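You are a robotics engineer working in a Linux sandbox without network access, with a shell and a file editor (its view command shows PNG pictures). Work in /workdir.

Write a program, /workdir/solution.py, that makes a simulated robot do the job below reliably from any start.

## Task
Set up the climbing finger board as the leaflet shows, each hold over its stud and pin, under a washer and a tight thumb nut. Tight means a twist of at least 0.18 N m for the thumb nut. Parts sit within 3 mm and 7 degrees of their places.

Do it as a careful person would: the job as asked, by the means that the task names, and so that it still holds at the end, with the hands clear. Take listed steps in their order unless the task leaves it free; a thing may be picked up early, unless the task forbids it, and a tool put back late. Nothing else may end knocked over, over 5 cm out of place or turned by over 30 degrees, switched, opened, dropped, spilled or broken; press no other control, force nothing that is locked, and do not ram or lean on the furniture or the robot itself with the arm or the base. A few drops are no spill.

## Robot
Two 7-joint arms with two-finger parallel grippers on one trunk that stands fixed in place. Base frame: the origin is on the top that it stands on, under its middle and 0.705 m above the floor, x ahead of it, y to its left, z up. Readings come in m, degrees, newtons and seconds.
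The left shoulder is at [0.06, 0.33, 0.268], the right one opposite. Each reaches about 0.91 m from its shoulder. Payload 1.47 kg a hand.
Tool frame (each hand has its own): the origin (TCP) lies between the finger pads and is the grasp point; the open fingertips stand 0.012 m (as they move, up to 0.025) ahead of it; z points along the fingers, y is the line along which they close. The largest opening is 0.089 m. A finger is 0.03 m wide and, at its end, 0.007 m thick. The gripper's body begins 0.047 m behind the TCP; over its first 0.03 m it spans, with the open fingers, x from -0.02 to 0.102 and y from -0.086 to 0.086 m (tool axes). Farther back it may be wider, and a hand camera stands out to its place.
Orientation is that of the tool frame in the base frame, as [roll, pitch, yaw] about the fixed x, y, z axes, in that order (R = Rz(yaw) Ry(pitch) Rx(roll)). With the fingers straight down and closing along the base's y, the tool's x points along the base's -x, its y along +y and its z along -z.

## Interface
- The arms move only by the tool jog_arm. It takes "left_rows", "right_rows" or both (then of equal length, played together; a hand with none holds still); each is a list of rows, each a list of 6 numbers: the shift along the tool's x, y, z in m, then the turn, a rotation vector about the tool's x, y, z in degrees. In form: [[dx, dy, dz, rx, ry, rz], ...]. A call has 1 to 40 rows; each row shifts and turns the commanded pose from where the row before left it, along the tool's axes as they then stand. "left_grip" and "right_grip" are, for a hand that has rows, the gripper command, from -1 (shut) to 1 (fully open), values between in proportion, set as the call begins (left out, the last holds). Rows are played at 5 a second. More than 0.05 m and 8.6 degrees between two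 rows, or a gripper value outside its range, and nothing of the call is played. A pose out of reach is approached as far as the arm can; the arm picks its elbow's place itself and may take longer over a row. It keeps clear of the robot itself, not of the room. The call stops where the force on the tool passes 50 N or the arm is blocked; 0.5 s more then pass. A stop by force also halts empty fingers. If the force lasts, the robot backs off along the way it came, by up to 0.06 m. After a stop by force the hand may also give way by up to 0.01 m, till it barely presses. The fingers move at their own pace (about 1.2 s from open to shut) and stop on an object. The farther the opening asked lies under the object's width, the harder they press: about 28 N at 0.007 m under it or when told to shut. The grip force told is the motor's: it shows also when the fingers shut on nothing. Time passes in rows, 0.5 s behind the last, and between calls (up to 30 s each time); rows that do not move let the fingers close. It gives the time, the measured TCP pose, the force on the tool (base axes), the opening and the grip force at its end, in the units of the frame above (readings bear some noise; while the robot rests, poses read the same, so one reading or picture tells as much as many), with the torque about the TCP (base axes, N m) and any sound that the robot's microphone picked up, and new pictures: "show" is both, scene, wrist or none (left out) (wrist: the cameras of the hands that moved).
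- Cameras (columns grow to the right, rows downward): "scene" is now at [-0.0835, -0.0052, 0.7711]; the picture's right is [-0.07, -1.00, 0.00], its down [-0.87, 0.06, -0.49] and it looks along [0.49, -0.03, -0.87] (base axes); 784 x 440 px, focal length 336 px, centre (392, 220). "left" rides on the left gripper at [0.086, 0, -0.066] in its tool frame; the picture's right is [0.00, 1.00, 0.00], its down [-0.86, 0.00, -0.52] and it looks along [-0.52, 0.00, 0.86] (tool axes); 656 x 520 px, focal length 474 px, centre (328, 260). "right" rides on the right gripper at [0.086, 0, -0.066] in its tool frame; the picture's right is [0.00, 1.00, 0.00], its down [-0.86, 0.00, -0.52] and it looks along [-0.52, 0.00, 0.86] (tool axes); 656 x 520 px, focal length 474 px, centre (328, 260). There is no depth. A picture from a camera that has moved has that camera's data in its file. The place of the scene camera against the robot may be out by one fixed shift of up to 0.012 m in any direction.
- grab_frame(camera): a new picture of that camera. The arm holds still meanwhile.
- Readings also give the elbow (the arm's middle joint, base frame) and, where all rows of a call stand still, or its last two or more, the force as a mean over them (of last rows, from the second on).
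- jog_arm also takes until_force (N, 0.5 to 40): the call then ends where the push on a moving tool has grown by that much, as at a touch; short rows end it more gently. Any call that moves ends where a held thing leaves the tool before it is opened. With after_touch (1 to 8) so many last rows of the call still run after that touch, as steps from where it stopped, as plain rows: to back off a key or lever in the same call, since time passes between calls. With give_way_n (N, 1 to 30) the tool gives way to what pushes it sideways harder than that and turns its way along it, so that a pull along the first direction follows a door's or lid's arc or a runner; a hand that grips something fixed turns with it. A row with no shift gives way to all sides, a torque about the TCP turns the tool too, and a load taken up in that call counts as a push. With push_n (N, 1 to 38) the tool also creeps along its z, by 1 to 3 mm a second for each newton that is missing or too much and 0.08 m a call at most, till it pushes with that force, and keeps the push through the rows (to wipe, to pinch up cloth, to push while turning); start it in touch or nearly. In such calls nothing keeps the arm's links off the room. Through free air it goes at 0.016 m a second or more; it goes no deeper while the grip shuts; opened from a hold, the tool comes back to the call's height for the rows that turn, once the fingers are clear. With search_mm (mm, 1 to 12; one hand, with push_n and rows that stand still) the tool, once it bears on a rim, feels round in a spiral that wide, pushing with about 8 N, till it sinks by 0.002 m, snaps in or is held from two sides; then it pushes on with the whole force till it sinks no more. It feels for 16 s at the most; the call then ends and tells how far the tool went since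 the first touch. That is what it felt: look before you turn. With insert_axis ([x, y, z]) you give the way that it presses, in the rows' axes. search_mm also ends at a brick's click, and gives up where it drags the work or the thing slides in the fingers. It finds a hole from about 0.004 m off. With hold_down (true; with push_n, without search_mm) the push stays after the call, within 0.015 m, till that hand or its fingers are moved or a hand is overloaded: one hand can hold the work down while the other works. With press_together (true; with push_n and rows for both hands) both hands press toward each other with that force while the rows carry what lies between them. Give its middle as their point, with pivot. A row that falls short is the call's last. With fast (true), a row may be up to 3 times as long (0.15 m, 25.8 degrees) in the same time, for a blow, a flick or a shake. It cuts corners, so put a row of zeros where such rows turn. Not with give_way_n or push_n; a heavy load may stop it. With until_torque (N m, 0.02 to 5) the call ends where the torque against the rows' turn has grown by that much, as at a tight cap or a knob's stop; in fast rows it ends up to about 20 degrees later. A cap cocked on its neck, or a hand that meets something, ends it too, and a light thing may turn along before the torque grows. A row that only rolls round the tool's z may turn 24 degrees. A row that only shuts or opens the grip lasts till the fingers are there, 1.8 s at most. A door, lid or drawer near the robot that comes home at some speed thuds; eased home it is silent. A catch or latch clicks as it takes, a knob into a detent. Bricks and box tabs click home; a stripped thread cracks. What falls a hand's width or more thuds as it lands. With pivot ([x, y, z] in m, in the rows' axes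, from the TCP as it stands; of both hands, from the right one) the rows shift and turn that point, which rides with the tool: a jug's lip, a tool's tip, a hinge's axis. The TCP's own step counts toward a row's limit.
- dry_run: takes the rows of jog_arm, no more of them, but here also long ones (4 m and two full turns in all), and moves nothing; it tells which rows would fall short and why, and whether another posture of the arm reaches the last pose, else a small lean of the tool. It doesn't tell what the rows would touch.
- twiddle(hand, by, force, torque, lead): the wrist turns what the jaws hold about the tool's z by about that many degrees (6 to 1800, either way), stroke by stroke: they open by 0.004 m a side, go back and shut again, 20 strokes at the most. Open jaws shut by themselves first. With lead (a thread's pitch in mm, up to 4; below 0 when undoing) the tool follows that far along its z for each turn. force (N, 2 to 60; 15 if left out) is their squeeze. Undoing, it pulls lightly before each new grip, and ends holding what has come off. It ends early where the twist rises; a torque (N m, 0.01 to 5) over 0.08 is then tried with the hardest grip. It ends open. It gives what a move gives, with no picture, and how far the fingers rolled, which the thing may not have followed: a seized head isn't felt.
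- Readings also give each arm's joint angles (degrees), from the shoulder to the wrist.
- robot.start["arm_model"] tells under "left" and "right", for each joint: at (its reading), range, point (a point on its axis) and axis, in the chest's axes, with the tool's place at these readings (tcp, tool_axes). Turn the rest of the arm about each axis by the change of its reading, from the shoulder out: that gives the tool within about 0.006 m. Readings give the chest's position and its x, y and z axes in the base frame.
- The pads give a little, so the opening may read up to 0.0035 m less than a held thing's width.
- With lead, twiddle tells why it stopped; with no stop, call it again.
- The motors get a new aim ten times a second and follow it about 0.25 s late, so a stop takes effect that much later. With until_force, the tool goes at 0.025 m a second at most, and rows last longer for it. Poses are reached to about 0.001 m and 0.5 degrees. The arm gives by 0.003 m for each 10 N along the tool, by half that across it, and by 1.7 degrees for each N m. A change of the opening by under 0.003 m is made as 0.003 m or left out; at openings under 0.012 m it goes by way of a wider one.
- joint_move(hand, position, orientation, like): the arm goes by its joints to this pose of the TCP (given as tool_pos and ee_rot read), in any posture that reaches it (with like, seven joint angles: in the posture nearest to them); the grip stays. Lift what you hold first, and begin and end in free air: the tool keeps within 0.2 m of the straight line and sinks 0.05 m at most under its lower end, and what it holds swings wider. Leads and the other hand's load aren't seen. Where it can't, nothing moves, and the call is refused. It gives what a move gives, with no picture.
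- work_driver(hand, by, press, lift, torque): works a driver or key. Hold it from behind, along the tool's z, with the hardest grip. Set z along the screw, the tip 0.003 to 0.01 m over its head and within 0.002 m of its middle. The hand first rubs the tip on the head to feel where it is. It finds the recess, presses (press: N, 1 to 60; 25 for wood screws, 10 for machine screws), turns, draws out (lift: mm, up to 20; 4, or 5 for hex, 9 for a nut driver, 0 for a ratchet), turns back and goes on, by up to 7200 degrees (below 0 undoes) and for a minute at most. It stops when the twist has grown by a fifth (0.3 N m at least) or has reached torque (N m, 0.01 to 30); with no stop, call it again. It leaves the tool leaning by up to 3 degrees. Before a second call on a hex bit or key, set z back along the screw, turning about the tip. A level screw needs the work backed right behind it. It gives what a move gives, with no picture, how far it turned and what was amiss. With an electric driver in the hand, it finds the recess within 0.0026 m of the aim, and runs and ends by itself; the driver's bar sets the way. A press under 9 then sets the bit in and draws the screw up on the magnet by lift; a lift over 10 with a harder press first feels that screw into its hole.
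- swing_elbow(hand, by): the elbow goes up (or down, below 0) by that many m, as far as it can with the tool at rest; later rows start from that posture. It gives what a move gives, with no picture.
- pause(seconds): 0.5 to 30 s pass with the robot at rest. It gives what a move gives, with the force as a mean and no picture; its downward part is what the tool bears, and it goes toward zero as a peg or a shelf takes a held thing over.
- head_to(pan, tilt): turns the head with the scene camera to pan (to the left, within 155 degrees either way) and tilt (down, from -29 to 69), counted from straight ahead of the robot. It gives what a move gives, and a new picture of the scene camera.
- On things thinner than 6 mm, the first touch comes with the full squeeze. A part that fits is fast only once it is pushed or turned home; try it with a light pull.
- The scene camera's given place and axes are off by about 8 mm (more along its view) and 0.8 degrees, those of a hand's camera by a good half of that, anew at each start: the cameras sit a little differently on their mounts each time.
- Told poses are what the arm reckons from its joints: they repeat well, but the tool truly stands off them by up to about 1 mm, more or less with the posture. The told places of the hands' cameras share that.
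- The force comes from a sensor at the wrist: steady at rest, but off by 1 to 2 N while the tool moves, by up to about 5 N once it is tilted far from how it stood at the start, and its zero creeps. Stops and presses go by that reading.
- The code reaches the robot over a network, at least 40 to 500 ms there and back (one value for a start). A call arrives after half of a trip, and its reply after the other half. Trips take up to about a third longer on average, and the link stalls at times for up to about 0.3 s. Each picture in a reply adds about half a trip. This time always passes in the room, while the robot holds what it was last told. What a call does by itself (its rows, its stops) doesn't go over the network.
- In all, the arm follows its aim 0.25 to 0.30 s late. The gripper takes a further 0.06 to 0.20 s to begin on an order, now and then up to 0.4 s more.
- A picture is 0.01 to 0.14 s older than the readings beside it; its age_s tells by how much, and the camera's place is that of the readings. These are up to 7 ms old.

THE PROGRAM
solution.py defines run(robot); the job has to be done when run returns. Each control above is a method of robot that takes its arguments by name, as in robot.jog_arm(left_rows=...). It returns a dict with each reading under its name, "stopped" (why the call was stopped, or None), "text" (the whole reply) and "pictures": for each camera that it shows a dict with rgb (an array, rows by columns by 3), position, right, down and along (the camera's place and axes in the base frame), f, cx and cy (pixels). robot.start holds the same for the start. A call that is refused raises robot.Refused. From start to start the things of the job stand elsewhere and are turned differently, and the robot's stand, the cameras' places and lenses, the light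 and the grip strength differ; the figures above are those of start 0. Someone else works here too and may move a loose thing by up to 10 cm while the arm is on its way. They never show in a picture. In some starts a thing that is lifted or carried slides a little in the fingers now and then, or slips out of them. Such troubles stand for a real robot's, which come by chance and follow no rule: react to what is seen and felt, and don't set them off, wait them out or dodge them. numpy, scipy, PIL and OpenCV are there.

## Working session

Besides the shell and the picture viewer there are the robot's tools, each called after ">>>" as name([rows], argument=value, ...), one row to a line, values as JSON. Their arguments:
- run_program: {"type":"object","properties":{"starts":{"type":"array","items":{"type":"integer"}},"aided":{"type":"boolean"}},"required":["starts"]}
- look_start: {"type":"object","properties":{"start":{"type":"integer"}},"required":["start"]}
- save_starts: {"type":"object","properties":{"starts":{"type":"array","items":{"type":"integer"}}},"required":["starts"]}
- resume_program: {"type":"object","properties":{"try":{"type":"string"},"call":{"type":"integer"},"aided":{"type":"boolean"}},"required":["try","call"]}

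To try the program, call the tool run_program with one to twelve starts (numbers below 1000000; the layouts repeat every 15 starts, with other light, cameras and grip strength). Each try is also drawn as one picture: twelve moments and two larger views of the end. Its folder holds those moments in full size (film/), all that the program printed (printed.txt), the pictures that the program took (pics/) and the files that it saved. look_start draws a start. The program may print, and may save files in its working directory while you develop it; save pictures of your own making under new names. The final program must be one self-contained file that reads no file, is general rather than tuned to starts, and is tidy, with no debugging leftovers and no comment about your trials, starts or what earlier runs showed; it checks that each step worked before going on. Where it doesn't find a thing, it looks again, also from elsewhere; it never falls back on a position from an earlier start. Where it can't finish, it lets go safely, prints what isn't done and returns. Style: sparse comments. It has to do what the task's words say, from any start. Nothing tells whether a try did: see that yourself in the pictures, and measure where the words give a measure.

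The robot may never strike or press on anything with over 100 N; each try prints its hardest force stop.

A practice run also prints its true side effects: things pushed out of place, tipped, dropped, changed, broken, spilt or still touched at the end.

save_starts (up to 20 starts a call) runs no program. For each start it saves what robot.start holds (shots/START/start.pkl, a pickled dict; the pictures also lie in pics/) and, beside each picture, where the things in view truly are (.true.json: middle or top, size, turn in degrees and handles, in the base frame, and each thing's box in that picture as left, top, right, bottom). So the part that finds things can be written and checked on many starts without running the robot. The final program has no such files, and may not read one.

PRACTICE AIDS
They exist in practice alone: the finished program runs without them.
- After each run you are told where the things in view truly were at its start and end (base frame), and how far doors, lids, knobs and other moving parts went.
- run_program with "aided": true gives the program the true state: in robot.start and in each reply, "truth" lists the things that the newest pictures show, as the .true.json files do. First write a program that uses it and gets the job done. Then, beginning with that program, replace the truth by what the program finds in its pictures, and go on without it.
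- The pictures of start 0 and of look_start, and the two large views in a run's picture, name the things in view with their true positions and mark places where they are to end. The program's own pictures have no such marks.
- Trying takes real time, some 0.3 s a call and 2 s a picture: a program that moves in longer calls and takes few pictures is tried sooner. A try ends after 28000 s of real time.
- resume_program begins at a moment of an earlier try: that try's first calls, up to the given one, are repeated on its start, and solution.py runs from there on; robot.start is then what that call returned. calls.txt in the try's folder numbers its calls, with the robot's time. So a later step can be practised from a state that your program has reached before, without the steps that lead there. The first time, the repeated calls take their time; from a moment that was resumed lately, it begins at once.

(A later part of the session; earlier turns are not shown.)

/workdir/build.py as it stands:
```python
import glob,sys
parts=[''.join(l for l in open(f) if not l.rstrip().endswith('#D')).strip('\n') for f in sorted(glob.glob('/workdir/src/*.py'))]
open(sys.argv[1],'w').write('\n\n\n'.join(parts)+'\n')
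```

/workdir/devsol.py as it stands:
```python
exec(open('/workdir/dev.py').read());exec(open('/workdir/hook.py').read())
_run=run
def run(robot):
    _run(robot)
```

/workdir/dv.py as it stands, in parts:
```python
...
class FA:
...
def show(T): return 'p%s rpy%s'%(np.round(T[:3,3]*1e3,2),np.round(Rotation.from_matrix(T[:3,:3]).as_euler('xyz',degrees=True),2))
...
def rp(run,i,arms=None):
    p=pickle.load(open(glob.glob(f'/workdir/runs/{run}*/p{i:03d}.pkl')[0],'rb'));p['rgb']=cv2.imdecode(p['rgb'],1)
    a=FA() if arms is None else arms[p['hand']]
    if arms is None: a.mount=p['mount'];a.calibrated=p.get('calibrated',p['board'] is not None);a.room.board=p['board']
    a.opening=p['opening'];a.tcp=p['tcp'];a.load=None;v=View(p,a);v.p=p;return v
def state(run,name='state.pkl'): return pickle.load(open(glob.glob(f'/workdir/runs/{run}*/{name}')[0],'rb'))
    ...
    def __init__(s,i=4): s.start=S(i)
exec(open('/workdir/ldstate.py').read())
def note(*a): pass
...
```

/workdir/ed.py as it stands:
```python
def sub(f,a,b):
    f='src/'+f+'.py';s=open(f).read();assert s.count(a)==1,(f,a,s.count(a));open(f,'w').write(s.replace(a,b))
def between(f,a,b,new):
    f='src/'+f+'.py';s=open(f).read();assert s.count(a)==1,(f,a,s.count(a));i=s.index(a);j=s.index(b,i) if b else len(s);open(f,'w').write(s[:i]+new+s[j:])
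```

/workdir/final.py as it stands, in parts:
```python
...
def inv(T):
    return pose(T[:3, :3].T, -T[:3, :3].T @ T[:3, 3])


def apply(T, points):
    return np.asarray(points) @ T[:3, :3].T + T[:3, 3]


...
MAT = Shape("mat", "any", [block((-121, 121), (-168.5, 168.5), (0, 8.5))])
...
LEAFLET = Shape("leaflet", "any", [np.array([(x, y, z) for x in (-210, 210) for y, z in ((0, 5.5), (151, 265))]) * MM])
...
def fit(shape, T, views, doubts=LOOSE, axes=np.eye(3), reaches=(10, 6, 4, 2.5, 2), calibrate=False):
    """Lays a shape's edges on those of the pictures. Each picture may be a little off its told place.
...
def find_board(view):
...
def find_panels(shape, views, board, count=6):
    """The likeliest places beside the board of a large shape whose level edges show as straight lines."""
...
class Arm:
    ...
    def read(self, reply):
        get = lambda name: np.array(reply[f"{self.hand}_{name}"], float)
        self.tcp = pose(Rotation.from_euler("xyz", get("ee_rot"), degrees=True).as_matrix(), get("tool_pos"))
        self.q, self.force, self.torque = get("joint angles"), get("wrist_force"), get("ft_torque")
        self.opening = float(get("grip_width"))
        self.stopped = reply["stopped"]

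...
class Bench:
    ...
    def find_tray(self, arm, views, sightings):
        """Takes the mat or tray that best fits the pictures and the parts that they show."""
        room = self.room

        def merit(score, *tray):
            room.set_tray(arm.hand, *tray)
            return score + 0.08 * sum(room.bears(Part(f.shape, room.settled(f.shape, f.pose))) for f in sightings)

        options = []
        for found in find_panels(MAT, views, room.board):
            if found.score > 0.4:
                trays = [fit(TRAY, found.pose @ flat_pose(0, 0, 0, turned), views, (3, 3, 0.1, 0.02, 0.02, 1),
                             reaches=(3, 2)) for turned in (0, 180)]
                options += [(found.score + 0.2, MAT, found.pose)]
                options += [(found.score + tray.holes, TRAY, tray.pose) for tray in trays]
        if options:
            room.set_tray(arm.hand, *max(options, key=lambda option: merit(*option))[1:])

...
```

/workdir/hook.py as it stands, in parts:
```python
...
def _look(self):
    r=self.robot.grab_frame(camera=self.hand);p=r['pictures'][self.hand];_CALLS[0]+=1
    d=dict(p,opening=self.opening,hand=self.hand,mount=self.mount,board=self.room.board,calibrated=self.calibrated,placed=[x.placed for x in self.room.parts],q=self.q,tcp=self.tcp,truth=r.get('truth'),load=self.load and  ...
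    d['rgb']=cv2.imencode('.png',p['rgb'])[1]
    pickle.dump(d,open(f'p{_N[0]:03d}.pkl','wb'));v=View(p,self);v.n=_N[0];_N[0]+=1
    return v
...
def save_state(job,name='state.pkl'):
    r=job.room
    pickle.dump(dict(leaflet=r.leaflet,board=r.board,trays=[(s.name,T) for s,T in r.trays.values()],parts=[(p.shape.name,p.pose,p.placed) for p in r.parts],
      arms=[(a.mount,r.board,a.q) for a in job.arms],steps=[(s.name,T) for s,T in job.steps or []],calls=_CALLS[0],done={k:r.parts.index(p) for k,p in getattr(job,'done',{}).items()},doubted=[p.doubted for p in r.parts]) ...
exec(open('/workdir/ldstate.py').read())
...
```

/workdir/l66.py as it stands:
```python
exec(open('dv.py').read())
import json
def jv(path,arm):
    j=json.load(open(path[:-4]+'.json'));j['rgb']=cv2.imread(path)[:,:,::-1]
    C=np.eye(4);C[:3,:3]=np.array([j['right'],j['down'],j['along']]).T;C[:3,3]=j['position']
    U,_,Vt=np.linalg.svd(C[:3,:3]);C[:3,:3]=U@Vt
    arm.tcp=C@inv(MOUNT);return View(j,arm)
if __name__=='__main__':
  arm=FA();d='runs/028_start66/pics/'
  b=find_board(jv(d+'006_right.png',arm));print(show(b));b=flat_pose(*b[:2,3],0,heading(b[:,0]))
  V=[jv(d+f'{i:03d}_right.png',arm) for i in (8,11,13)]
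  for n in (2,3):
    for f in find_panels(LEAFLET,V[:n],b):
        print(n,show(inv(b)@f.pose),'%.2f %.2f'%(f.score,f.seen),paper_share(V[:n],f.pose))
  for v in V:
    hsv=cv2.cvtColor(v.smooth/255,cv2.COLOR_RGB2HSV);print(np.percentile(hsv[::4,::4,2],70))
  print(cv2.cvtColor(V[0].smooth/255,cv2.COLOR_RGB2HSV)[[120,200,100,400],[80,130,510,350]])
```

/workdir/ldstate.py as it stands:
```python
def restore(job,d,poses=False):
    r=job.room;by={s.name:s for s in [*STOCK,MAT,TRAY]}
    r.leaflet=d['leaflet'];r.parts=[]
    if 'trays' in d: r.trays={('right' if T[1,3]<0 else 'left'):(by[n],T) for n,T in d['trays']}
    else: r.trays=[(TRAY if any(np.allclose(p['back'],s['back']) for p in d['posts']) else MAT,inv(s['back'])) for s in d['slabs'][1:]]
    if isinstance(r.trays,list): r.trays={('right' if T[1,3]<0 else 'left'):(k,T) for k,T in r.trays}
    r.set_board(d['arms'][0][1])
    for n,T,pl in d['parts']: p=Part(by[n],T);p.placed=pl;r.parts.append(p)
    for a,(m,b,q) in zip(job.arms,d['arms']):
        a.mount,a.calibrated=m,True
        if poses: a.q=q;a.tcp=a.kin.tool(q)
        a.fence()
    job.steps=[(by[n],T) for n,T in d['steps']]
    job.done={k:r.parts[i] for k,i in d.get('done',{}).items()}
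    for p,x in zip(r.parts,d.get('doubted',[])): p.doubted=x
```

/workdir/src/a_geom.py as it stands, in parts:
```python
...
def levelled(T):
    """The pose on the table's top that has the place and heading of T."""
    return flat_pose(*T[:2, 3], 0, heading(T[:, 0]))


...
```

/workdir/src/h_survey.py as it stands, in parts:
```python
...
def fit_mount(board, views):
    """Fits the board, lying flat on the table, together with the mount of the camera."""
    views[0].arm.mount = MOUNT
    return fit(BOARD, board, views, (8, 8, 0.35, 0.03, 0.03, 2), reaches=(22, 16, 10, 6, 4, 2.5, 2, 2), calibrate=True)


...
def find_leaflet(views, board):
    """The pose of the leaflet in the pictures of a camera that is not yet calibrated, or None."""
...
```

```bash
cd /workdir; cat src/j_job.py
```

```text
# ---------------------------------------------------------------- doing the job

PITCH = 1.25    # mm
TIGHT = 0.27    # N m
SQUEEZE = 10 * MM
ATTEMPTS = 12


def entry_level(shape):
    """The height at which a part first meets what it goes on or into."""
    return BOARD_TOP if shape is PEG else DOWEL_TOP if shape in RUNGS.values() else STUD_TOP


def lined_up(shape, T, goal):
    """The goal; for a round part that is at T, with the spin that it has."""
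    return pose(swing(T[:3, 2], goal[:3, 2]) @ T[:3, :3], goal[:3, 3]) if shape.round else goal


def sits_at(shape, T, goal):
    """Whether a part at T is at the goal; a nut may be anywhere on its thread."""
    off = inv(goal) @ T
    turned = angle_between(off[:3, 2], UP) if shape.round else turn_between(off, np.eye(4))
    if shape.reversible:
        turned = min(turned, 180 - turned)
    x, y, z = apply(off, shape.middle) - shape.middle
    return turned < 6 and np.hypot(x, y) < 2.7 * MM and -2.5 * MM < z < 2.5 * MM + NUT_START * (shape is NUT)


def seen_at(shape, goal, views):
    """The part's pose, if the pictures show such a part at the goal."""
    guesses = [goal @ flat_pose(0, 0, 0, spin) for spin in ((0, 10, 20) if shape is NUT else (0,))]
    tilt = 0.5 if shape in RUNGS.values() else 3
    found = best_fit(shape, guesses, views, doubts=(2, 2, 2, tilt, tilt, 10), reaches=(8, 5, 3, 2))
    note('seen_at', shape.name, show(inv(goal) @ found.pose), 'sc %.2f h %.2f seen %.2f' % (found.score, found.holes, found.seen))  #D
    near = np.abs(apply(found.pose, shape.middle) - apply(goal, shape.middle))[2] < 2.5 * MM
    return found.pose if found.score > 0.5 and near and sits_at(shape, found.pose, goal) else None


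class Job(Bench):
    def __init__(self, robot):
        super().__init__(robot)
        self.done = {}    # the part of each finished step

    def on_board(self, part):
        return self.room.on_board(part.middle)

    def plan_with(self, parts, make):
        """The best plan that make(planner, limit) gives for one of the parts, with the nearer arm if it can."""
        nearest = self.nearest_arm(parts[0].middle)
        for arm in (nearest, nearest.other):
            arm.other.park()
            best = None
            for stretch, good_enough in ((False, 4), (True, 7.5)):
                for part in parts:
                    if not best or best.cost > good_enough:
                        best = make(Planner(self.room, arm, part, stretch), best.cost if best else np.inf) or best
            if best:
                return best
        return None

    def plan_aside(self, parts, away_from=None):
        """A plan that sets one of the parts down upright or, as a step toward that, on its side."""
        def make(planner, limit):
            on_side = (25 if planner.part.moved else 5, 90)
            return planner.aside(righting_tilts(planner.part.shape) + [on_side], away_from, limit)

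        return self.plan_with(parts, make)

    def choose(self, shape, target):
        """The next move toward the target: straight there, by way of a better grasp, or to clear the way."""
        others = [part for kind in STOCK if kind is not shape for part in self.loose(kind)]
        for stray in filter(self.on_board, others):
            plan = self.plan_aside([stray], apply(self.room.board, target[:3, 3]))
            if plan:
                return plan
        reach = lambda part: np.linalg.norm(self.nearest_arm(part.middle).kin.shoulder[:2] - part.middle[:2])
        parts = sorted(self.loose(shape),
                       key=lambda part: reach(part) - 0.3 * abs(part.pose[2, 2]) + 0.1 * len(part.failures))
        for group in filter(None, (list(filter(self.on_board, parts)), parts)):
            plan = self.plan_with(group, lambda planner, limit: planner.direct(target, limit))
            if plan and not plan.part.moved:
                planner = Planner(self.room, plan.arm, plan.part)
                plan = planner.aside(righting_tilts(shape), limit=plan.cost - 2.5) or plan
            plan = plan or self.plan_aside(group)
            if plan:
                return plan
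        crowding = [(other.solid.gap(part.middle) - 0.6 * other.middle[2], other, part)
                    for part in parts for other in others + parts if other is not part and part.studied]
        for gap, other, part in sorted(crowding, key=lambda entry: entry[0]):
            plan = gap < 0.07 and self.plan_aside([other], part.middle)
            if plan:
                return plan
        for part in parts:
            part.doubted = part.studied = True
        raise Trouble(f"no grasp reaches the {shape.name}")

    def look_past_pegs(self, arm):
        """A picture without the places where a peg in the board could be taken for the one that is handled."""
        view = arm.look()
        for part in self.room.parts:
            if part.placed and part.shape is PEG:
                view.cover(PEG.bodies, part.pose)
        return view

    def track(self, part, views):
        """Refines the part's pose from close by, and checks that the last picture still shows it there."""
        shape = part.shape
        found = refit(shape, part.pose, views, (3, 3, 0.6, 6, 6, 8), (12, 8, 5, 3, 2))
        last = fit(shape, found.pose, views[-1:], (0.5, 0.5, 0.5, 2, 2, 2), reaches=(3, 2))
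        moved = np.linalg.norm(apply(found.pose, shape.middle) - part.middle)
        note('track', part.shape.name, show(found.pose), 'sc %.2f h %.2f seen %.2f last %.2f moved %.1f turn %.1f' % (found.score, found.holes, found.seen, last.score, moved * 1e3, turn_between(found.pose, part.pose)))  #D
        if last.score < 0.33 or moved > (5 if found.convincing else 2.5) * MM:
            raise Trouble(f"the {shape.name} is not where it was")
        part.move(lined_up(shape, part.pose, found.pose) if shape in (WASHER, PEG) else found.pose)

    def pick(self, plan):
        arm, part = plan.arm, plan.part
        self.take_turn(arm)
        planned, middle = part.pose @ plan.tool, part.middle
        arm.go(arm.raised(planned), [planned])
        hemmed_in, views = arm.elbow_gap(planned) < 0.02, []

        def aim():
            """Close to the leaflet the tool is only shifted, as a slight turn can throw the elbow about."""
            views.append(arm.look())
            self.track(part, views)
            return shifted(planned, part.middle - middle) if hemmed_in else part.pose @ plan.tool

        T = aim()
        top = apply(part.pose, part.shape.points)[:, 2].max()
        near = shifted(T, approach(T) * (top + 6 * MM - fingertips(T, plan.width)[:, 2].min()))
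        arm.must_jog(near, step=0.005, opening=plan.opening, until_force=6)
        T, unloaded = aim(), arm.force
        way = approach(T) * distance(T, near)
        arm.must_jog(shifted(T, way), T, step=0.003, until_force=6)
        arm.set_opening(plan.width - SQUEEZE)
        note('closed %.1f of %.1f' % (arm.opening * 1e3, plan.width * 1e3), 'F', arm.force, show(inv(T) @ arm.tcp))  #D
        if not -5 * MM < arm.opening - plan.width < 3 * MM:
            arm.set_opening(plan.opening)
            raise Trouble(f"the fingers missed the {part.shape.name}")
        gripped = arm.tcp
        arm.load, arm.grip = part, pose(p=(inv(gripped) @ T)[:3, 3] * (1, 0, 1)) @ inv(plan.tool)
        for _ in range(3):
            if arm.jog(shifted(gripped, way), step=0.003, until_force=6) or unloaded[2] - arm.force[2] > 3:
                break
        note('lifted', arm.force - unloaded)  #D
        if unloaded[2] - arm.force[2] > 3 or distance(arm.tcp, gripped) < 5 * MM:
            arm.jog(gripped, step=0.003)
            self.let_go(arm, plan.opening)
            raise Trouble(f"the {part.shape.name} does not come free")
        arm.rise()

    def sight_load(self, arm, view):
        """Sees how the part sits in the fingers, where it may have slid, most likely downward."""
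        shape, up, across = arm.load.shape, approach(arm.tcp), arm.tcp[:3, 1]
        axes, spin = np.c_[np.cross(across, up), across, up], 1 if shape.round else 4
        held, back = arm.tcp @ arm.grip @ pose(p=shape.middle), pose(p=-shape.middle)
        slides = [nudged(held, np.r_[axes @ (x, 0, z) * MM, across * np.radians(tilt)]) @ back
                  for x, z in ((0, 0), (0, -3), (0, -7), (-5, 0), (5, 0)) for tilt in (-12, 0, 12)]
        fits = [fit(shape, held @ back, [view], (1, 0.4, 0.5, 1, 3, spin), axes)]
        fits += [fit(shape, T, [view], (0.5, 0.4, 2, 1.5, 8, spin), axes) for T in slides]

        def belief(found):
            x, _, z = (apply(found.pose, shape.middle) - held[:3, 3]) @ axes / MM
            return found.merit - 0.05 * abs(x) - max(0.04 * z, -0.012 * z) - 0.003 * turn_between(found.pose, held)

        found = max(fits, key=lambda f: belief(f) + 0.03 * (f is fits[0]))
        for f in {fits[0]: 0, found: 0}: note('in hand', shape.name, (apply(f.pose, shape.middle) - held[:3, 3]) @ axes * 1e3, np.degrees(rotvec(f.pose[:3, :3] @ held[:3, :3].T)) @ axes, 'sc %.2f h %.2f seen %.2f open %.1f' % (f.score, f.holes, f.seen, arm.opening * 1e3))  #D
        if found.convincing or found is fits[0] and found.score > 0.4:
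            arm.grip = inv(arm.tcp) @ found.pose
        arm.load.move(arm.tcp @ arm.grip)

    def tool_for(self, arm, goal, above=0.0):
        return shifted(lined_up(arm.load.shape, arm.tcp @ arm.grip, goal), UP * above) @ inv(arm.grip)

    def bring(self, plan, above):
        """Carries the part to about that height over its goal."""
        arm, T = plan.arm, plan.goal @ plan.tool
        arm.go(arm.raised(T, arm.load, arm.grip), [T])
        if not arm.jog(shifted(T, UP * above), step=0.005, until_force=4):
            arm.must_jog(shifted(arm.tcp, UP * 0.006))

    def let_go(self, arm, opening):
        part, arm.load = arm.load, None
        part.move(arm.tcp @ arm.grip)
        part.doubted = True
        arm.set_opening(opening)
        arm.must_jog(shifted(arm.tcp, approach(arm.tcp) * 0.03), step=0.006)

    def set_aside(self, plan):
        arm = plan.arm
        self.bring(plan, 0.012)
        self.sight_load(arm, arm.look())
        arm.jog(self.tool_for(arm, plan.goal, 0.012), until_force=4)
        arm.jog(self.tool_for(arm, plan.goal, -2 * MM), step=0.0012, until_force=3)
        plan.part.moved = True
        self.let_go(arm, plan.release)

    def feel_way(self, arm, free_force, free_torque):
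        """Leans lightly on what the part has met and yields to the push of the chamfers. Returns whether it sank."""
        shape, top, square = arm.load.shape, arm.tcp[2, 3], 0
        firm = 2 if shape is WASHER else 3.5
        for _ in range(14):
            push, lever = arm.force - free_force, apply(arm.tcp @ arm.grip, shape.middle) - arm.tcp[:3, 3]
            sideways = np.linalg.norm(push[:2])
            twist = 0 if shape.round else (arm.torque - free_torque - np.cross(lever, push))[2]
            note('feel', push, 'tw %.3f' % twist, (arm.tcp @ arm.grip)[:3, 3] * 1e3)  #D
            if top - arm.tcp[2, 3] > 2.5 * MM and push[2] < firm:
                return True
            square += push[2] > firm and sideways < 0.2 * push[2] and abs(twist) < 0.02
            if square > 2:
                break
            shift = np.r_[push[:2] * min(0.5, 0.8 / (sideways + 0.01)), np.clip(0.5 * (push[2] - 1.5 * firm), -0.8, 1)]
            spin = np.radians(np.clip(8 * twist, -0.7, 0.7)) * UP
            arm.play([nudged(arm.tcp, np.r_[shift * MM - np.cross(spin, lever), spin])], rest=3)
        return False

    def press_home(self, arm, level):
        """Pushes the part straight down to the level, feeling its way in where it catches."""
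        washer = arm.load.shape is WASHER
        arm.play([], rest=3)
        free, left = (arm.force, arm.torque), lambda: (arm.tcp @ arm.grip)[2, 3] - level
        for _ in range(4):
            arm.jog(shifted(arm.tcp, -UP * (left() + 2 * MM * (not washer))), step=0.0016,
                    until_force=2.5 if washer else 5)
            note('left %.1f' % (left() * 1e3), 'F', arm.force, show(arm.tcp @ arm.grip))  #D
            if left() < 2 * MM or not self.feel_way(arm, *free):
                break
        return left() < (8 if arm.load.shape is PEG else 3.2) * MM

    def mount(self, plan):
        arm, shape, room = plan.arm, plan.part.shape, self.room
        place = inv(room.board) @ plan.goal
        above = entry_level(shape) - apply(place, shape.points)[:, 2].min() + 4 * MM
        self.bring(plan, above)
        for ahead, aside in ((0, 0), (2.2, 0), (-2.2, 0), (0, 0), (0, 2.2), (0, -2.2), (4.2, 0), (-4.2, 0)):
            view = self.look_past_pegs(arm)
            self.sight_load(arm, view)
            self.follow_board([view])
            across = unit(arm.tcp[:3, 1] * (1, 1, 0))
            goal = shifted(room.board @ place, (np.cross(across, UP) * ahead + across * aside) * MM)
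            if self.board_doubted:
                raise Trouble("the finger board is not where it was")
            if min(room.hand_gaps(self.tool_for(arm, room.board @ place), (arm.opening,), arm.load)) < -1.5 * MM:
                raise Trouble(f"the {shape.name} has slid too far in the fingers")
            for _ in range(2):
                if distance(arm.tcp, self.tool_for(arm, goal, above)) > 0.5 * MM:
                    arm.play([self.tool_for(arm, goal, above)], step=0.002, rest=1, until_force=6)
            note('aimed', show(inv(shifted(goal, UP * above)) @ arm.tcp @ arm.grip))  #D
            start = arm.tcp
            if self.press_home(arm, goal[2, 3]) and (shape is not WASHER or self.still_level(arm)):
                return self.let_go(arm, plan.release)
            arm.must_jog(shifted(arm.tcp, UP * (start[2, 3] - arm.tcp[2, 3])), step=0.004)
        raise Trouble(f"the {shape.name} does not go home")

    def still_level(self, arm):
        """A washer that met the stud with its face has been tipped in the fingers."""
        found = fit(WASHER, arm.tcp @ arm.grip, [arm.look()], (1, 1, 1, 3, 3, 1), reaches=(6, 4, 2.5, 2))
        note('level', show(inv(arm.tcp @ arm.grip) @ found.pose), 'sc %.2f h %.2f' % (found.score, found.holes))  #D
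        return found.score > 0.5

    def confirm(self, arm, shape, target):
        """The part's pose if the hand's camera shows it at its place on the board while the hand rises."""
        views = [self.look_past_pegs(arm)]
        arm.rise()
        views.append(self.look_past_pegs(arm))
        self.follow_board(views)
        return seen_at(shape, self.room.board @ target, views)

    def straddle(self, nut, target):
        """Sets open fingers beside two flats of a nut, with the arm free to turn it; returns that arm.

        The elbow wanders while the wrist turns, so the arm that stands farther from the leaflet comes first.
        """
        def way(arm, pinch):
            T = nut.pose @ pinch.tool(0, 0, pinch.depths[0])
            then = [T @ pose(turn(2, roll)) for roll in (0, 60, 120, 180, 210)]
            return arm.best_posture(arm.raised(T), then)[1], then

        for arm in sorted(self.arms, key=lambda arm: -self.room.leaflet_gap(arm.kin.shoulder)):
            arm.other.park()
            arm.rise()
            cost, then = min((way(arm, pinch) for pinch in pinches(NUT)[:12]), key=lambda option: option[0])
            if cost < np.inf:
                arm.go(arm.raised(then[0]), then)
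                height = nut.pose[2, 3] - (self.room.board @ target)[2, 3]
                self.follow_board([arm.look()])
                off = (self.room.board @ target)[:3, 3] + UP * min(height, NUT_START) - nut.pose[:3, 3]
                nut.move(shifted(nut.pose, off))
                arm.must_jog(shifted(then[0], off), step=0.005, opening=0.044, until_force=6)
                note('straddle', arm.hand, arm.q, show(arm.tcp), off * 1e3)  #D
                return arm
        raise Trouble("no arm can turn the thumb nut")

    def twist(self, arm, by):
        """Turns the nut between the fingers; returns how far, and whether it stopped at the full torque."""
        rolled = arm.call("twiddle", hand=arm.hand, by=by, lead=PITCH, torque=TIGHT)["fingers rolled"] or 0
        return rolled, "torque asked for" in (arm.stopped or "")

    def screw(self, nut, target):
        """Turns a nut down its stud; returns whether it is tight on its washer."""
        arm = self.straddle(nut, target)
        seat = self.room.board @ target
        grip, turned, tight = inv(arm.tcp) @ nut.pose, 0.0, False
        needed = (nut.pose[2, 3] - seat[2, 3]) / MM / PITCH * 360
        while not tight and turned < needed + 1200:
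            rolled, stalled = self.twist(arm, 600)
            turned += max(rolled, 30)
            if stalled:
                rolled, stalled = self.twist(arm, 120)
                turned, tight = turned + rolled, stalled and rolled < 60
            nut.move(lined_up(NUT, arm.tcp @ grip, shifted(seat, UP * max(needed - turned, 0) / 360 * PITCH * MM)))
            note('turned %.0f of %.0f' % (turned, needed), arm.q, 'gap %.1f' % (arm.gaps(arm.q[None], True)[0] * 1e3), show(arm.tcp))  #D
            if not tight and arm.gaps(arm.q[None], True)[0] < 0.012:
                break
        jammed = tight and turned < needed - 800
        if jammed:
            arm.call("twiddle", hand=arm.hand, by=-max(turned, 90), lead=-PITCH, force=40)
            arm.set_opening(0.044)
        arm.must_jog(shifted(arm.tcp, UP * 0.03), step=0.006)
        seen, again = self.confirm(arm, NUT, target) is not None, nut.tightened
        nut.tightened = tight and not jammed
        return nut.tightened and (seen or again)

    def recover(self):
        """Empties the hands and takes them out from among the parts."""
        for arm in self.arms:
            for _ in range(3):
                try:
                    arm.rise()
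                    plan = arm.load and Planner(self.room, arm, arm.load).unload()
                    if plan:
                        self.set_aside(plan)
                    if not arm.load:
                        break
                except Trouble as trouble:
                    note('RECOVER', trouble)  #D
                    continue
            if arm.load:
                arm.jog(shifted(arm.tcp, -UP * arm.tcp[2, 3]), step=0.004, until_force=4)
                self.let_go(arm, arm.opening + 8 * MM)

    def fetch(self, shape, target):
        """Makes one move toward the target; returns the part if it is then seen there."""
        plan = self.choose(shape, target)
        arm, part, grasp = plan.arm, plan.part, plan.part.pose @ plan.tool
        note('PLAN', part.shape.name, plan.mounts, arm.hand, 'cost %.1f' % plan.cost, show(grasp), '->', show(plan.goal @ plan.tool), 'open %.0f' % (plan.opening * 1e3))  #D
        try:
            self.pick(plan)
            if not plan.mounts:
                return self.set_aside(plan)
            self.mount(plan)
        except Trouble:
            part.doubted = True
            part.failures.append(grasp)
            raise
        T = self.confirm(arm, shape, shifted(target, UP * NUT_START * (shape is NUT)))
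        if T is None:
            return None
        part.move(T)
        return part

    def attempt(self, shape, target):
        """Returns the part once it is at the target for good."""
        self.find_doubted()
        self.seek(shape)
        there = [part for part in self.loose(shape) if sits_at(shape, part.pose, self.room.board @ target)]
        part = there[0] if there else self.fetch(shape, target)
        if not part:
            return None
        if shape is NUT:
            part.move(lined_up(NUT, part.pose, flat_pose(*part.pose[:3, 3])))
            part.doubted = True
            if not self.screw(part, target):
                return None
        part.move(lined_up(shape, flat_pose(0, 0, 0, heading(part.pose[:, 0])), self.room.board @ target))
        part.placed, part.doubted = True, False
        return part

    def persist(self, action, attempts):
        """The action's first result, or None; the hands are cleared after each attempt that goes wrong."""
        for left in reversed(range(attempts)):
            try:
                result = action()
            except Trouble as trouble:
                note('TROUBLE', trouble)  #D
                if isinstance(trouble, Lost) or not left:
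                    raise
                self.recover()
                continue
            if result:
                return result
        return None

    def do_step(self, k):
        shape, target = self.steps[k]
        part = self.persist(lambda: self.attempt(shape, target), ATTEMPTS)
        if not part:
            raise Lost(f"the {shape.name} could not be put in place")
        self.done[k] = part

    def inspect(self):
        """Looks the board over, and reopens the step of each rung or peg that is not seen at its place."""
        views = self.persist(self.survey_board, 3)
        for k, part in list(self.done.items()):
            if (part.shape is PEG or part.shape in RUNGS.values()) and seen_at(part.shape, part.pose, views) is None:
                part.placed, part.doubted = False, True
                del self.done[k]

    def build(self):
        for k in range(len(self.steps)):
            if k not in self.done:
                save_state(self, f'state{k}.pkl'); note('STEP', k)  #D
                self.do_step(k)

    def work(self):
        self.persist(self.survey, 3)
        self.build()
        self.inspect()
        self.build()

    def withdraw(self):
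        self.recover()
        for arm in self.arms:
            arm.park()

    def undone(self):
        if not self.steps:
            return "the whole set-up"
        left = [shape.name for k, (shape, _) in enumerate(self.steps) if k not in self.done]
        return ", ".join(left) or "the last check"


def run(robot):
    job = Job(robot)
    try:
        job.work()
    except Exception as trouble:
        print(f"Stopped: {trouble}. Not done: {job.undone()}.")
        import traceback; note(traceback.format_exc())  #D
    try:
        job.withdraw()
    except Trouble as trouble:
        print(f"The arms are not parked: {trouble}.")
    save_state(job)  #D
```

```bash
cd /workdir; cat src/i_plan.py; J=/tmp/bash_jobs.1000/7993b950a950; cat $J/stdout $J/stderr
```

```text
# ---------------------------------------------------------------- choosing a grasp

MOST_SLANT = 69    # of the tool against the plumb line


@dataclass(eq=False)
class Pinch:
    """A line through a part, in its own frame, along which the fingers can close."""
    centre: np.ndarray
    axes: np.ndarray    # of the tool, before it leans
    width: float
    depths: tuple    # how far past the line the fingertips may reach, in mm, best first
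    cost: float = 0.0

    def tool(self, lean, aside, depth):
        offset = (-aside * MM, 0, depth * MM - tip_reach(self.width))
        return pose(self.axes @ turn(1, lean), self.centre) @ pose(p=offset)


@lru_cache(None)
def pinches(shape):
    middle = shape.middle
    if shape is WASHER:
        return [Pinch(middle, hand_down(yaw), 22 * MM, (4.5, 3, 1.4)) for yaw in range(0, 360, 30)]
    if shape is NUT:
        return ([Pinch(UP * 10 * MM, hand_down(yaw + off_flat), 28.4 * MM, (6.5, 4.5, 3, 1), 0.15 * abs(off_flat))
                 for off_flat in (0, -10, 10) for yaw in range(15, 360, 30)]
                + [Pinch(middle, turn(0, side), shape.height, (7, 3), 1) for side in (90, -90)])
    if shape is PEG:
        return [Pinch(UP * z * MM, hand_down(yaw), 25 * MM, (10, 7, 4.5), cost)
                for yaw in range(0, 360, 30) for z, cost in ((56, 0), (63, 0.4), (46, 0.4))]
    if shape in RUNGS.values():
        depth = middle[2] / MM
        return [pinch for yaw in (0, 180) for x in (0, -12, 12, -24, 24, -36, 36) for pinch in (
            Pinch(middle + (x * MM, 0, 0), hand_down(yaw), 24 * MM, (depth - 3, depth / 2 - 1), abs(x) * 0.03),
            *(Pinch(middle + (x * MM, side * 9 * MM, 0), turn(0, -90 * side) @ hand_down(yaw), shape.height, (4,),
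                    1 + abs(x) * 0.03) for side in (-1, 1)))]
    ring, found = shape.points[np.isclose(shape.points[:, 2], 8 * MM)], []
    for yaw in range(0, 360, 10):
        R = hand_down(yaw)
        a, b = (np.average(ring, 0, np.exp(side * ring @ R[:, 1] / (0.3 * MM))) for side in (1, -1))
        width, skew = np.ptp(ring @ R[:, 1]), angle_between(a - b, R[:, 1])
        if skew < 9 and width < 83 * MM:
            cost = 0.08 * skew + 0.03 * (width / MM - 50) + 0.5 * max(width / MM - 74, 0)
            found.append(Pinch((a + b) / 2 - UP * MM, R, width, (4.8, 3.2), cost))
    return found


def approach(T):
    """The way by which the fingers leave a part without rubbing it."""
    return unit(UP - T[:3, 1] * T[2, 1])


@dataclass(eq=False)
class Plan:
    arm: Arm
    part: Part
    tool: np.ndarray    # in the part's frame
    width: float
    opening: float    # for the way down to the part
    goal: np.ndarray    # of the part
    release: float    # opening at the goal
    cost: float
    mounts: bool = False


def fingertips(T, width):
    return apply(T, block((-15, 15), (-width / 2 / MM - 6, width / 2 / MM + 6), (tip_reach(width) / MM,)))


def rounded(T, step):
    return np.round(np.r_[T[:3, :3].ravel() * 20, T[:3, 3] / step] + 0.13).astype(int).tobytes()


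class Planner:
    """Looks for the easiest way for one arm to take a part from where it lies to one of several goals.

    At a stretch it searches more finely, and takes the part with the very tips of the fingers.
    """

    def __init__(self, room, arm, part, stretch=False):
        self.room, self.arm, self.part, self.stretch = room, arm, part, stretch
        self.tightness, self.strains, self.in_range = {}, {}, {}

    def room_for(self, T, width, plays):
        """The cost of the tightness around the hand at T, and the opening to come or go with."""
        key = rounded(T, 0.3 * MM), width, plays
        if key in self.tightness:
            return self.tightness[key]
        tips, best = fingertips(T, width), (np.inf, None)
        clear = min(tips[:, 2].min(), self.room.gap(tips, self.room.slabs, 0.01).min()) > 0.4 * MM
        for k, play in enumerate(plays if clear else ()):
            opening = min(width + play * MM, FULL_OPENING)
            surface, things = self.room.hand_gaps(T, (width, opening), self.part)
            for by in (0.012, 0.025, 0.045) if min(surface, things) > 0.4 * MM else ():
                things = min(things, self.room.hand_gaps(shifted(T, approach(T) * by), (opening,), self.part)[1])
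            cost = 0.3 * k + 0.4 * max(2 - surface / MM, 0) + 0.15 * max(4 - things / MM, 0)
            if surface > 0.4 * MM and things > 0.8 * MM and cost < best[0]:
                best = cost, opening
            if best[0] < 0.3 * (k + 1):
                break
        self.tightness[key] = best
        return best

    def strain(self, T, grip=None):
        """The cost of the arm's posture for coming straight down to T."""
        key = rounded(T, 0.003 if self.stretch and grip is None else 0.03)
        if key not in self.strains:
            above = self.arm.raised(T, None if grip is None else self.part, grip)
            self.strains[key] = self.arm.best_posture(above, [T])[1]
        return self.strains[key]

    def reachable(self, T):
        key = rounded(T, 0.015)
        if key not in self.in_range:
            self.in_range[key] = (angle_between(T[:3, 2], -UP) < MOST_SLANT
                                  and len(self.arm.kin.postures(shifted(T, UP * 0.04))) > 0)
        return self.in_range[key]

    def arrival(self, tool, width, goals):
        """The best of the goals, each given as (cost, pose), with its whole cost and the opening to leave with."""
        options = []
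        for cost, goal in goals:
            T = goal @ tool
            if len(options) < 5 and self.reachable(T):
                tight, opening = self.room_for(T, width, (10, 6))
                if tight < np.inf and self.strain(T, inv(tool)) < np.inf:
                    options.append((cost + tight + self.strain(T, inv(tool)), goal, opening))
                    if options[-1][0] < cost + 0.8:
                        break
        return min(options, key=lambda option: option[0], default=(np.inf, None, None))

    def search(self, goals_for, mounts=False, limit=np.inf):
        """goals_for(tool, width, start) lists the goals for a grasp of the part that lies at start."""
        shape, T = self.part.shape, self.part.pose
        if shape in (WASHER, PEG) and T[2, 2] < 0.99:
            T = T @ pose(turn(2, heading(T[2, :3])))
        candidates = []
        for start in [T, T @ shape.half_turn(0)][:1 + shape.reversible]:
            for pinch in pinches(shape):
                for lean in [*range(-180, 180, 5 if self.stretch else 10), 67]:
                    R = start[:3, :3] @ pinch.axes @ turn(1, lean)
                    slant, off_axis = angle_between(R[:, 2], -UP), angle_between(R[:, 2], -start[:3, 2])
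                    if slant < MOST_SLANT and not (mounts and off_axis > MOST_SLANT) and abs(R[2, 1]) < 0.5:
                        failed = sum(turn_between(R, failure) < 25 for failure in self.part.failures)
                        cost = pinch.cost + 0.02 * (off_axis + slant) + 3 * abs(R[2, 1]) + 1.5 * failed
                        candidates.append((cost + 0.001 * turn_between(R, self.arm.tcp), start, pinch, lean))
        best, found = None, 0
        for cost, start, pinch, lean in sorted(candidates, key=lambda c: c[0]):
            if cost + 0.6 + 0.15 * found > limit:
                break
            depths = pinch.depths[-1:] if self.stretch else pinch.depths
            if not self.reachable(start @ pinch.tool(lean, 0, depths[0])):
                continue
            shallow = 0.6 + len(self.part.failures)
            shifts = sorted((0.05 * abs(aside) + 0.2 * (pinch.depths[0] - depth) + shallow * (depth < 2), aside, depth)
                            for aside in (0, -5, 5, -10, 10) for depth in depths)
            tried = 0
            for extra, aside, depth in shifts:
                tool = pinch.tool(lean, aside, depth)
                if cost + extra + 0.6 > limit or tried > 2:
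                    break
                tight, opening = self.room_for(start @ tool, pinch.width, (14, 9, 5))
                if cost + extra + tight + 0.6 >= limit:
                    continue
                total = cost + extra + tight + self.strain(start @ tool)
                if total + 0.3 >= limit:
                    break
                tried += 1
                more, goal, release = self.arrival(tool, pinch.width, goals_for(tool, pinch.width, start))
                found += more < np.inf
                if total + more < limit:
                    limit, back = total + more, inv(self.part.pose) @ start
                    best = Plan(self.arm, self.part, back @ tool, pinch.width, opening, goal @ inv(back), release,
                                limit, mounts)
        return best

    def direct(self, target, limit=np.inf):
        """A plan that ends with the part at its place on the board; a washer is let go a little above it."""
        shape = self.part.shape
        target = shifted(self.room.board @ target, UP * NUT_START * (shape is NUT))

        def goals(tool, width, start):
            if not shape.round:
                return [(0, target @ flat_pose(0, 0, 0, yaw)) for yaw in (0, 180)[:1 + shape.reversible]]
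            now, then = heading((start @ tool)[:, 1]), heading((target @ tool)[:, 1])
            drop = max(3.5 * MM - fingertips(tool, width)[:, 2].min(), 2 * MM) if shape is WASHER else 0
            return [(max(drop - 6 * MM, 0) * 300, target @ flat_pose(0, 0, drop, yaw - then))
                    for yaw in sorted(range(0, 360, 30), key=lambda yaw: abs(wrapped(yaw - now))) if drop < 10 * MM]

        return self.search(goals, True, limit)

    def spots(self, away_from, count=5):
        """Free places near the middle of the bench; on the board itself only for want of better."""
        room, shape = self.room, self.part.shape
        size = shape.size if shape is PEG else np.linalg.norm((shape.points - shape.middle)[:, :2], axis=1).max()
        holes = apply(room.board, np.c_[PEG_HOLES, np.zeros(6)] * MM)[:, :2]
        steps, places = np.arange(-0.16, 0.161, 0.01), []
        for slab in room.slabs:
            grid = apply(inv(slab.back), [(x, y, slab.high) for x in steps for y in steps])
            places.append(grid[slab.beside(grid) < -size - 0.012])
        places = np.vstack(places)
        free = np.minimum(room.gap(places + UP * 5 * MM, room.things(self.part), 0.09), room.clearance(places) - 0.04)
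        free = np.minimum(free, cKDTree(holes).query(places[:, :2])[0] - 0.005) - size
        cost = np.linalg.norm(places - room.board[:3, 3], axis=1) + 12 * np.maximum(0.04 - free, 0)
        cost[places[:, 2] > BOARD_TOP / 2] += np.inf if shape is PEG or away_from is not None else 0.3
        cost[free < 0.006] = np.inf
        if away_from is not None:
            cost[np.linalg.norm(places - away_from, axis=1) < 0.13] = np.inf
        spots = []
        while len(spots) < count and cost.min() < np.inf:
            spots.append(places[cost.argmin()])
            cost[np.linalg.norm(places - spots[-1], axis=1) < 0.08] = np.inf
        return spots

    def resting_goals(self, tilts, away_from=None):
        """A lister of goals on free spots, with the part's axis at one of the tilts, given as (cost, degrees)."""
        shape, spots = self.part.shape, self.spots(away_from)

        def goals(tool, width, start):
            axis, found = start[:3, 2], []
            toward = axis if axis[2] > -0.9 else -(start @ tool)[:3, 2] + 0.05 * (start @ tool)[:3, 0]
            for cost, tilt in tilts:
                R = swing(axis, turn(2, heading(toward)) @ turn(1, tilt) @ UP) @ start[:3, :3]
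                own, tips = (-((p - shape.middle) @ R[2]).min() for p in (shape.points, fingertips(tool, width)))
                drop = max(tips + MM - own, 0.5 * MM)
                if angle_between(R @ tool[:3, 2], -UP) < MOST_SLANT and drop < 8 * MM:
                    found += [(cost + 0.2 * k + 400 * drop,
                               pose(turn(2, yaw) @ R, spot + UP * (own + drop)) @ pose(p=-shape.middle))
                              for k, spot in enumerate(spots) for yaw in (0, 45, -45, 90, -90, 135, -135, 180)]
            return found

        return goals

    def aside(self, tilts, away_from=None, limit=np.inf):
        """A plan that sets the part down on a free spot, for a better grasp or to be out of the way."""
        return self.search(self.resting_goals(tilts, away_from), False, limit)

    def unload(self):
        """A plan that sets down the part that the arm holds."""
        arm, tool = self.arm, inv(self.arm.grip)
        for tilts in (righting_tilts(self.part.shape), [(0, 90)]):
            goals = self.resting_goals(tilts)(tool, arm.opening, arm.tcp @ arm.grip)
            cost, goal, release = self.arrival(tool, arm.opening, goals)
            if goal is not None:
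                return Plan(arm, self.part, tool, arm.opening, release, goal, release, cost)
        return None


def righting_tilts(shape):
    """Tilts from which a part that is let go comes to stand upright, each with its cost."""
    return [(0, 0)] if shape is PEG else [(0, 0), (1, 15), (2, 25)] + [(3, 35), (4, 45)] * (shape is not NUT)


026_start79 warm 0 MISS ['dark rung'] FALSE []
```

```bash
cd /workdir; J=/tmp/bash_jobs.1000/7993b950a950; cat $J/stdout $J/stderr; export OMP_NUM_THREADS=1 OPENBLAS_NUM_THREADS=1; timeout 570 python w3.py 027_start42,027_start48,027_start54,026_start79,026_start77,027_start60,027_start61,026_start46,024_start41 blur,dim,bright 1
```

```text
026_start79 warm 0 MISS ['dark rung'] FALSE []
027_start60 warm 0 MISS ['pale rung'] FALSE []
done

real	15m8.749s
user	29m19.378s
sys	0m7.215s
027_start42 blur 1 MISS ['washer', 'washer', 'washer', 'washer'] FALSE []
026_start79 blur 1 MISS ['washer', 'washer'] FALSE []
026_start77 blur 1 MISS ['washer', 'washer'] FALSE ['washer']
027_start61 blur 1 MISS ['washer'] FALSE []
027_start61 dim 1 MISS ['washer'] FALSE []
027_start61 bright 1 MISS ['washer'] FALSE []
026_start46 blur 1 MISS ['washer'] FALSE []
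026_start46 dim 1 MISS ['washer'] FALSE []
026_start46 bright 1 MISS ['washer', 'washer', 'washer', 'peg'] FALSE ['peg']
024_start41 blur 1 MISS ['washer'] FALSE []
done
```

```bash
cd /workdir; python - <<'E'
s=open('hook.py').read()
if 'balances' not in s:
    s=s.replace("steps=[(s.name,T)","balances=[a.balance for a in job.arms],steps=[(s.name,T)").replace("mount=self.mount,board","mount=self.mount,balance=self.balance,board");open('hook.py','w').write(s)
s=open('ldstate.py').read()
if 'balances' not in s:
    s=s.replace("    job.steps=[","    for a,b in zip(job.arms,d.get('balances',[])): a.balance=b\n    job.steps=[");open('ldstate.py','w').write(s)
s=open('dv.py').read()
if "p.get('balance'" not in s:
    s=s.replace("a.opening=p['opening'];a.tcp","a.balance=p.get('balance',a.balance);a.opening=p['opening'];a.tcp");open('dv.py','w').write(s)
E
diff -r src src_bak8 | head -150; cp -r src src_bak9; python build.py final.py && python -m pyflakes final.py; awk 'length>120' final.py; cat devsol.py; cp devsol.py solution.py
```

```text
diff -r src/a_geom.py src_bak8/a_geom.py
53,57d52
< def levelled(T):
<     """The pose on the table's top that has the place and heading of T."""
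<     return flat_pose(*T[:2, 3], 0, heading(T[:, 0]))
< 
< 
diff -r src/c_shapes.py src_bak8/c_shapes.py
121,122c121
< LEAFLET = Shape("leaflet", "white",
<                 [np.array([(x, y, z) for x in (-210, 210) for y, z in ((0, 5.5), (151, 265))]) * MM])
---
> LEAFLET = Shape("leaflet", "any", [np.array([(x, y, z) for x in (-210, 210) for y, z in ((0, 5.5), (151, 265))]) * MM])
diff -r src/d_view.py src_bak8/d_view.py
108,109c108
<             hue, saturation, _ = cv2.split(cv2.cvtColor(self.smooth / 255 * self.arm.balance, cv2.COLOR_RGB2HSV))
<             value = self.smooth.max(2) / 255
---
>             hue, saturation, value = cv2.split(cv2.cvtColor(self.smooth / 255, cv2.COLOR_RGB2HSV))
121,122c120
<                 dim, full = (0.5, 0.85) if colour == "white" else (0.6, 1.0)
<                 like = ramp(value / bright, dim, full) * ramp(saturation, 0.3, 0.15)
---
>                 like = ramp(value / bright, 0.6, 1.0) * ramp(saturation, 0.3, 0.15)
diff -r src/e1_find.py src_bak8/e1_find.py
90c90
< def find_panels(shape, views, board, doubts=(10, 10, 0.1, 0.02, 0.02, 3), allowed=lambda T: True):
---
> def find_panels(shape, views, board, count=6):
122,123c122
<     merit *= [allowed(T) for T in guesses]
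<     for _ in range(6):
---
>     for _ in range(count):
125c124
<         fits.append(fit(shape, guesses[k], views, doubts, reaches=(16, 10, 6, 3, 2)[shape is not LEAFLET:]))
---
>         fits.append(fit(shape, guesses[k], views, (10, 10, 0.1, 0.02, 0.02, 3), reaches=(10, 6, 3, 2)))
diff -r src/g_arm.py src_bak8/g_arm.py
21d20
<         self.balance = np.ones(3, np.float32)
diff -r src/h_survey.py src_bak8/h_survey.py
6d5
< WOOD_TINTS = ((1.14, 1.06), (1, 1), (0.78, 0.86))    # the board's red, green and blue, in dim and in bright light
15,32d13
< def fit_mount(board, views):
<     """Fits the board, lying flat on the table, together with the mount of the camera."""
<     views[0].arm.mount = MOUNT
<     return fit(BOARD, board, views, (8, 8, 0.35, 0.03, 0.03, 2), reaches=(22, 16, 10, 6, 4, 2.5, 2, 2), calibrate=True)
< 
< 
< def white_balance(views, board):
<     """The gains of red, green and blue that take a strong colour cast off the bare board."""
<     top = apply(board, [(x * MM, y * MM, BOARD_TOP) for x in range(-130, 131, 20) for y in range(-90, 91, 20)])
<     seen = np.vstack([view.sample(view.smooth, view.project(top))[view.shows(view.project(top))] for view in views])
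<     seen = seen[(seen.max(1) < 245) & (seen[:, 1] > 90)]
<     if len(seen) < 40:
<         return np.ones(3, np.float32)
<     wood = np.array([np.interp(seen[:, 1], (160, 240), tints) for tints in WOOD_TINTS]).T
<     excess = np.median(wood * seen[:, 1:2] / seen, 0) - 1
<     return np.float32(1 + np.sign(excess) * np.clip(np.abs(excess) - 0.02, 0, 0.2))
< 
< 
45,53d25
< def find_leaflet(views, board):
<     """The pose of the leaflet in the pictures of a camera that is not yet calibrated, or None."""
<     views[0].arm.balance = white_balance(views, board)
<     fits = find_panels(LEAFLET, views, board, (10, 10, 4, 0.7, 0.7, 3), lambda T: apply(inv(T), views[0].eye)[1] < 0)
<     fits = [f for f in fits if f.score > 0.45 and paper_share(views, f.pose) > 0.4]
<     found = max(fits, key=lambda f: f.score * f.seen, default=None)
<     return found and levelled(found.pose)
< 
< 
103c75
<                     return arm, fit_mount(levelled(board), [view]).pose
---
>                     return arm, flat_pose(*board[:2, 3], 0, heading(board[:, 0]))
114,116c86,90
<                 found = find_leaflet(views, board) if len(views) > 1 else None
<                 if found is not None:
<                     return views, found
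---
>                 fits = find_panels(LEAFLET, views, board) if len(views) > 1 else []
>                 fits = [f for f in fits if apply(inv(f.pose), views[0].eye)[1] < 0 and paper_share(views, f.pose) > 0.5]
>                 found = max(fits, key=lambda f: f.score * f.seen, default=None)
>                 if found and found.score > 0.5:
>                     return views, found.pose
133c107,108
<                 found = fit_mount(start, views)
---
>                 found = fit(BOARD, start, views, (8, 8, 0.35, 0.03, 0.03, 2), reaches=(22, 16, 10, 6, 4, 2.5, 2, 2),
>                             calibrate=True)
135c110
<                     arm.calibrated, arm.balance = True, white_balance(views, found.pose)
---
>                     arm.calibrated = True
162,163c137
<                 self.room.leaflet = fit(LEAFLET, self.room.leaflet, views, (8, 8, 0.3, 0.01, 0.01, 2),
<                                         reaches=(16, 10, 6, 4, 2.5, 2)).pose
---
>                 self.room.leaflet = fit(LEAFLET, self.room.leaflet, views, (8, 8, 0.3, 0.01, 0.01, 2)).pose
210c184,185
<         start = levelled(self.room.board if start is None else start)
---
>         start = self.room.board if start is None else start
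>         start = flat_pose(*start[:2, 3], 0, heading(start[:, 0]))
exec(open('/workdir/dev.py').read());exec(open('/workdir/hook.py').read())
_run=run
def run(robot):
    _run(robot)
python3.13: No module named pyflakes
```

```bash
cd /workdir; cat > ed1.py <<'E'
from ed import *
sub('e1_find','''def find_panels(shape, views, board, doubts=(10, 10, 0.1, 0.02, 0.02, 3), allowed=lambda T: True):''','''def find_panels(shape, views, board, allowed=lambda T: True, **options):''')
sub('e1_find','''fit(shape, guesses[k], views, doubts, reaches=(16, 10, 6, 3, 2)[shape is not LEAFLET:])''','''fit(shape, guesses[k], views, **options)''')
sub('h_survey','''    fits = find_panels(LEAFLET, views, board, (10, 10, 4, 0.7, 0.7, 3), lambda T: apply(inv(T), views[0].eye)[1] < 0)
''','''    facing = lambda T: apply(inv(T), views[0].eye)[1] < 0
    fits = find_panels(LEAFLET, views, board, facing, doubts=(10, 10, 4, 0.7, 0.7, 3), reaches=(16, 10, 6, 3, 2))
''')
sub('h_survey','''find_panels(MAT, views, room.board):''','''find_panels(MAT, views, room.board, doubts=(10, 10, 0.1, 0.02, 0.02, 3), reaches=(10, 6, 3, 2)):''')
E
python ed1.py; export OMP_NUM_THREADS=1; python w3.py 027_start42 none 1; python - <<'E'
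exec(open('l66.py').read().split("if __name__")[0])
arm=FA();d='runs/028_start66/pics/';v0=jv(d+'006_right.png',arm)
b=fit_mount(levelled(find_board(v0)),[v0]).pose
print(show(inv(b)@find_leaflet([jv(d+f'{i:03d}_right.png',arm) for i in (8,11)],b)))
E
rm -r src_bak9; cp -r src src_bak9; python build.py final.py; awk 'length>120' final.py; cp devsol.py solution.py
```

```text
done
p[  3.97 153.88   0.02] rpy[-0.    0.    0.01]
```

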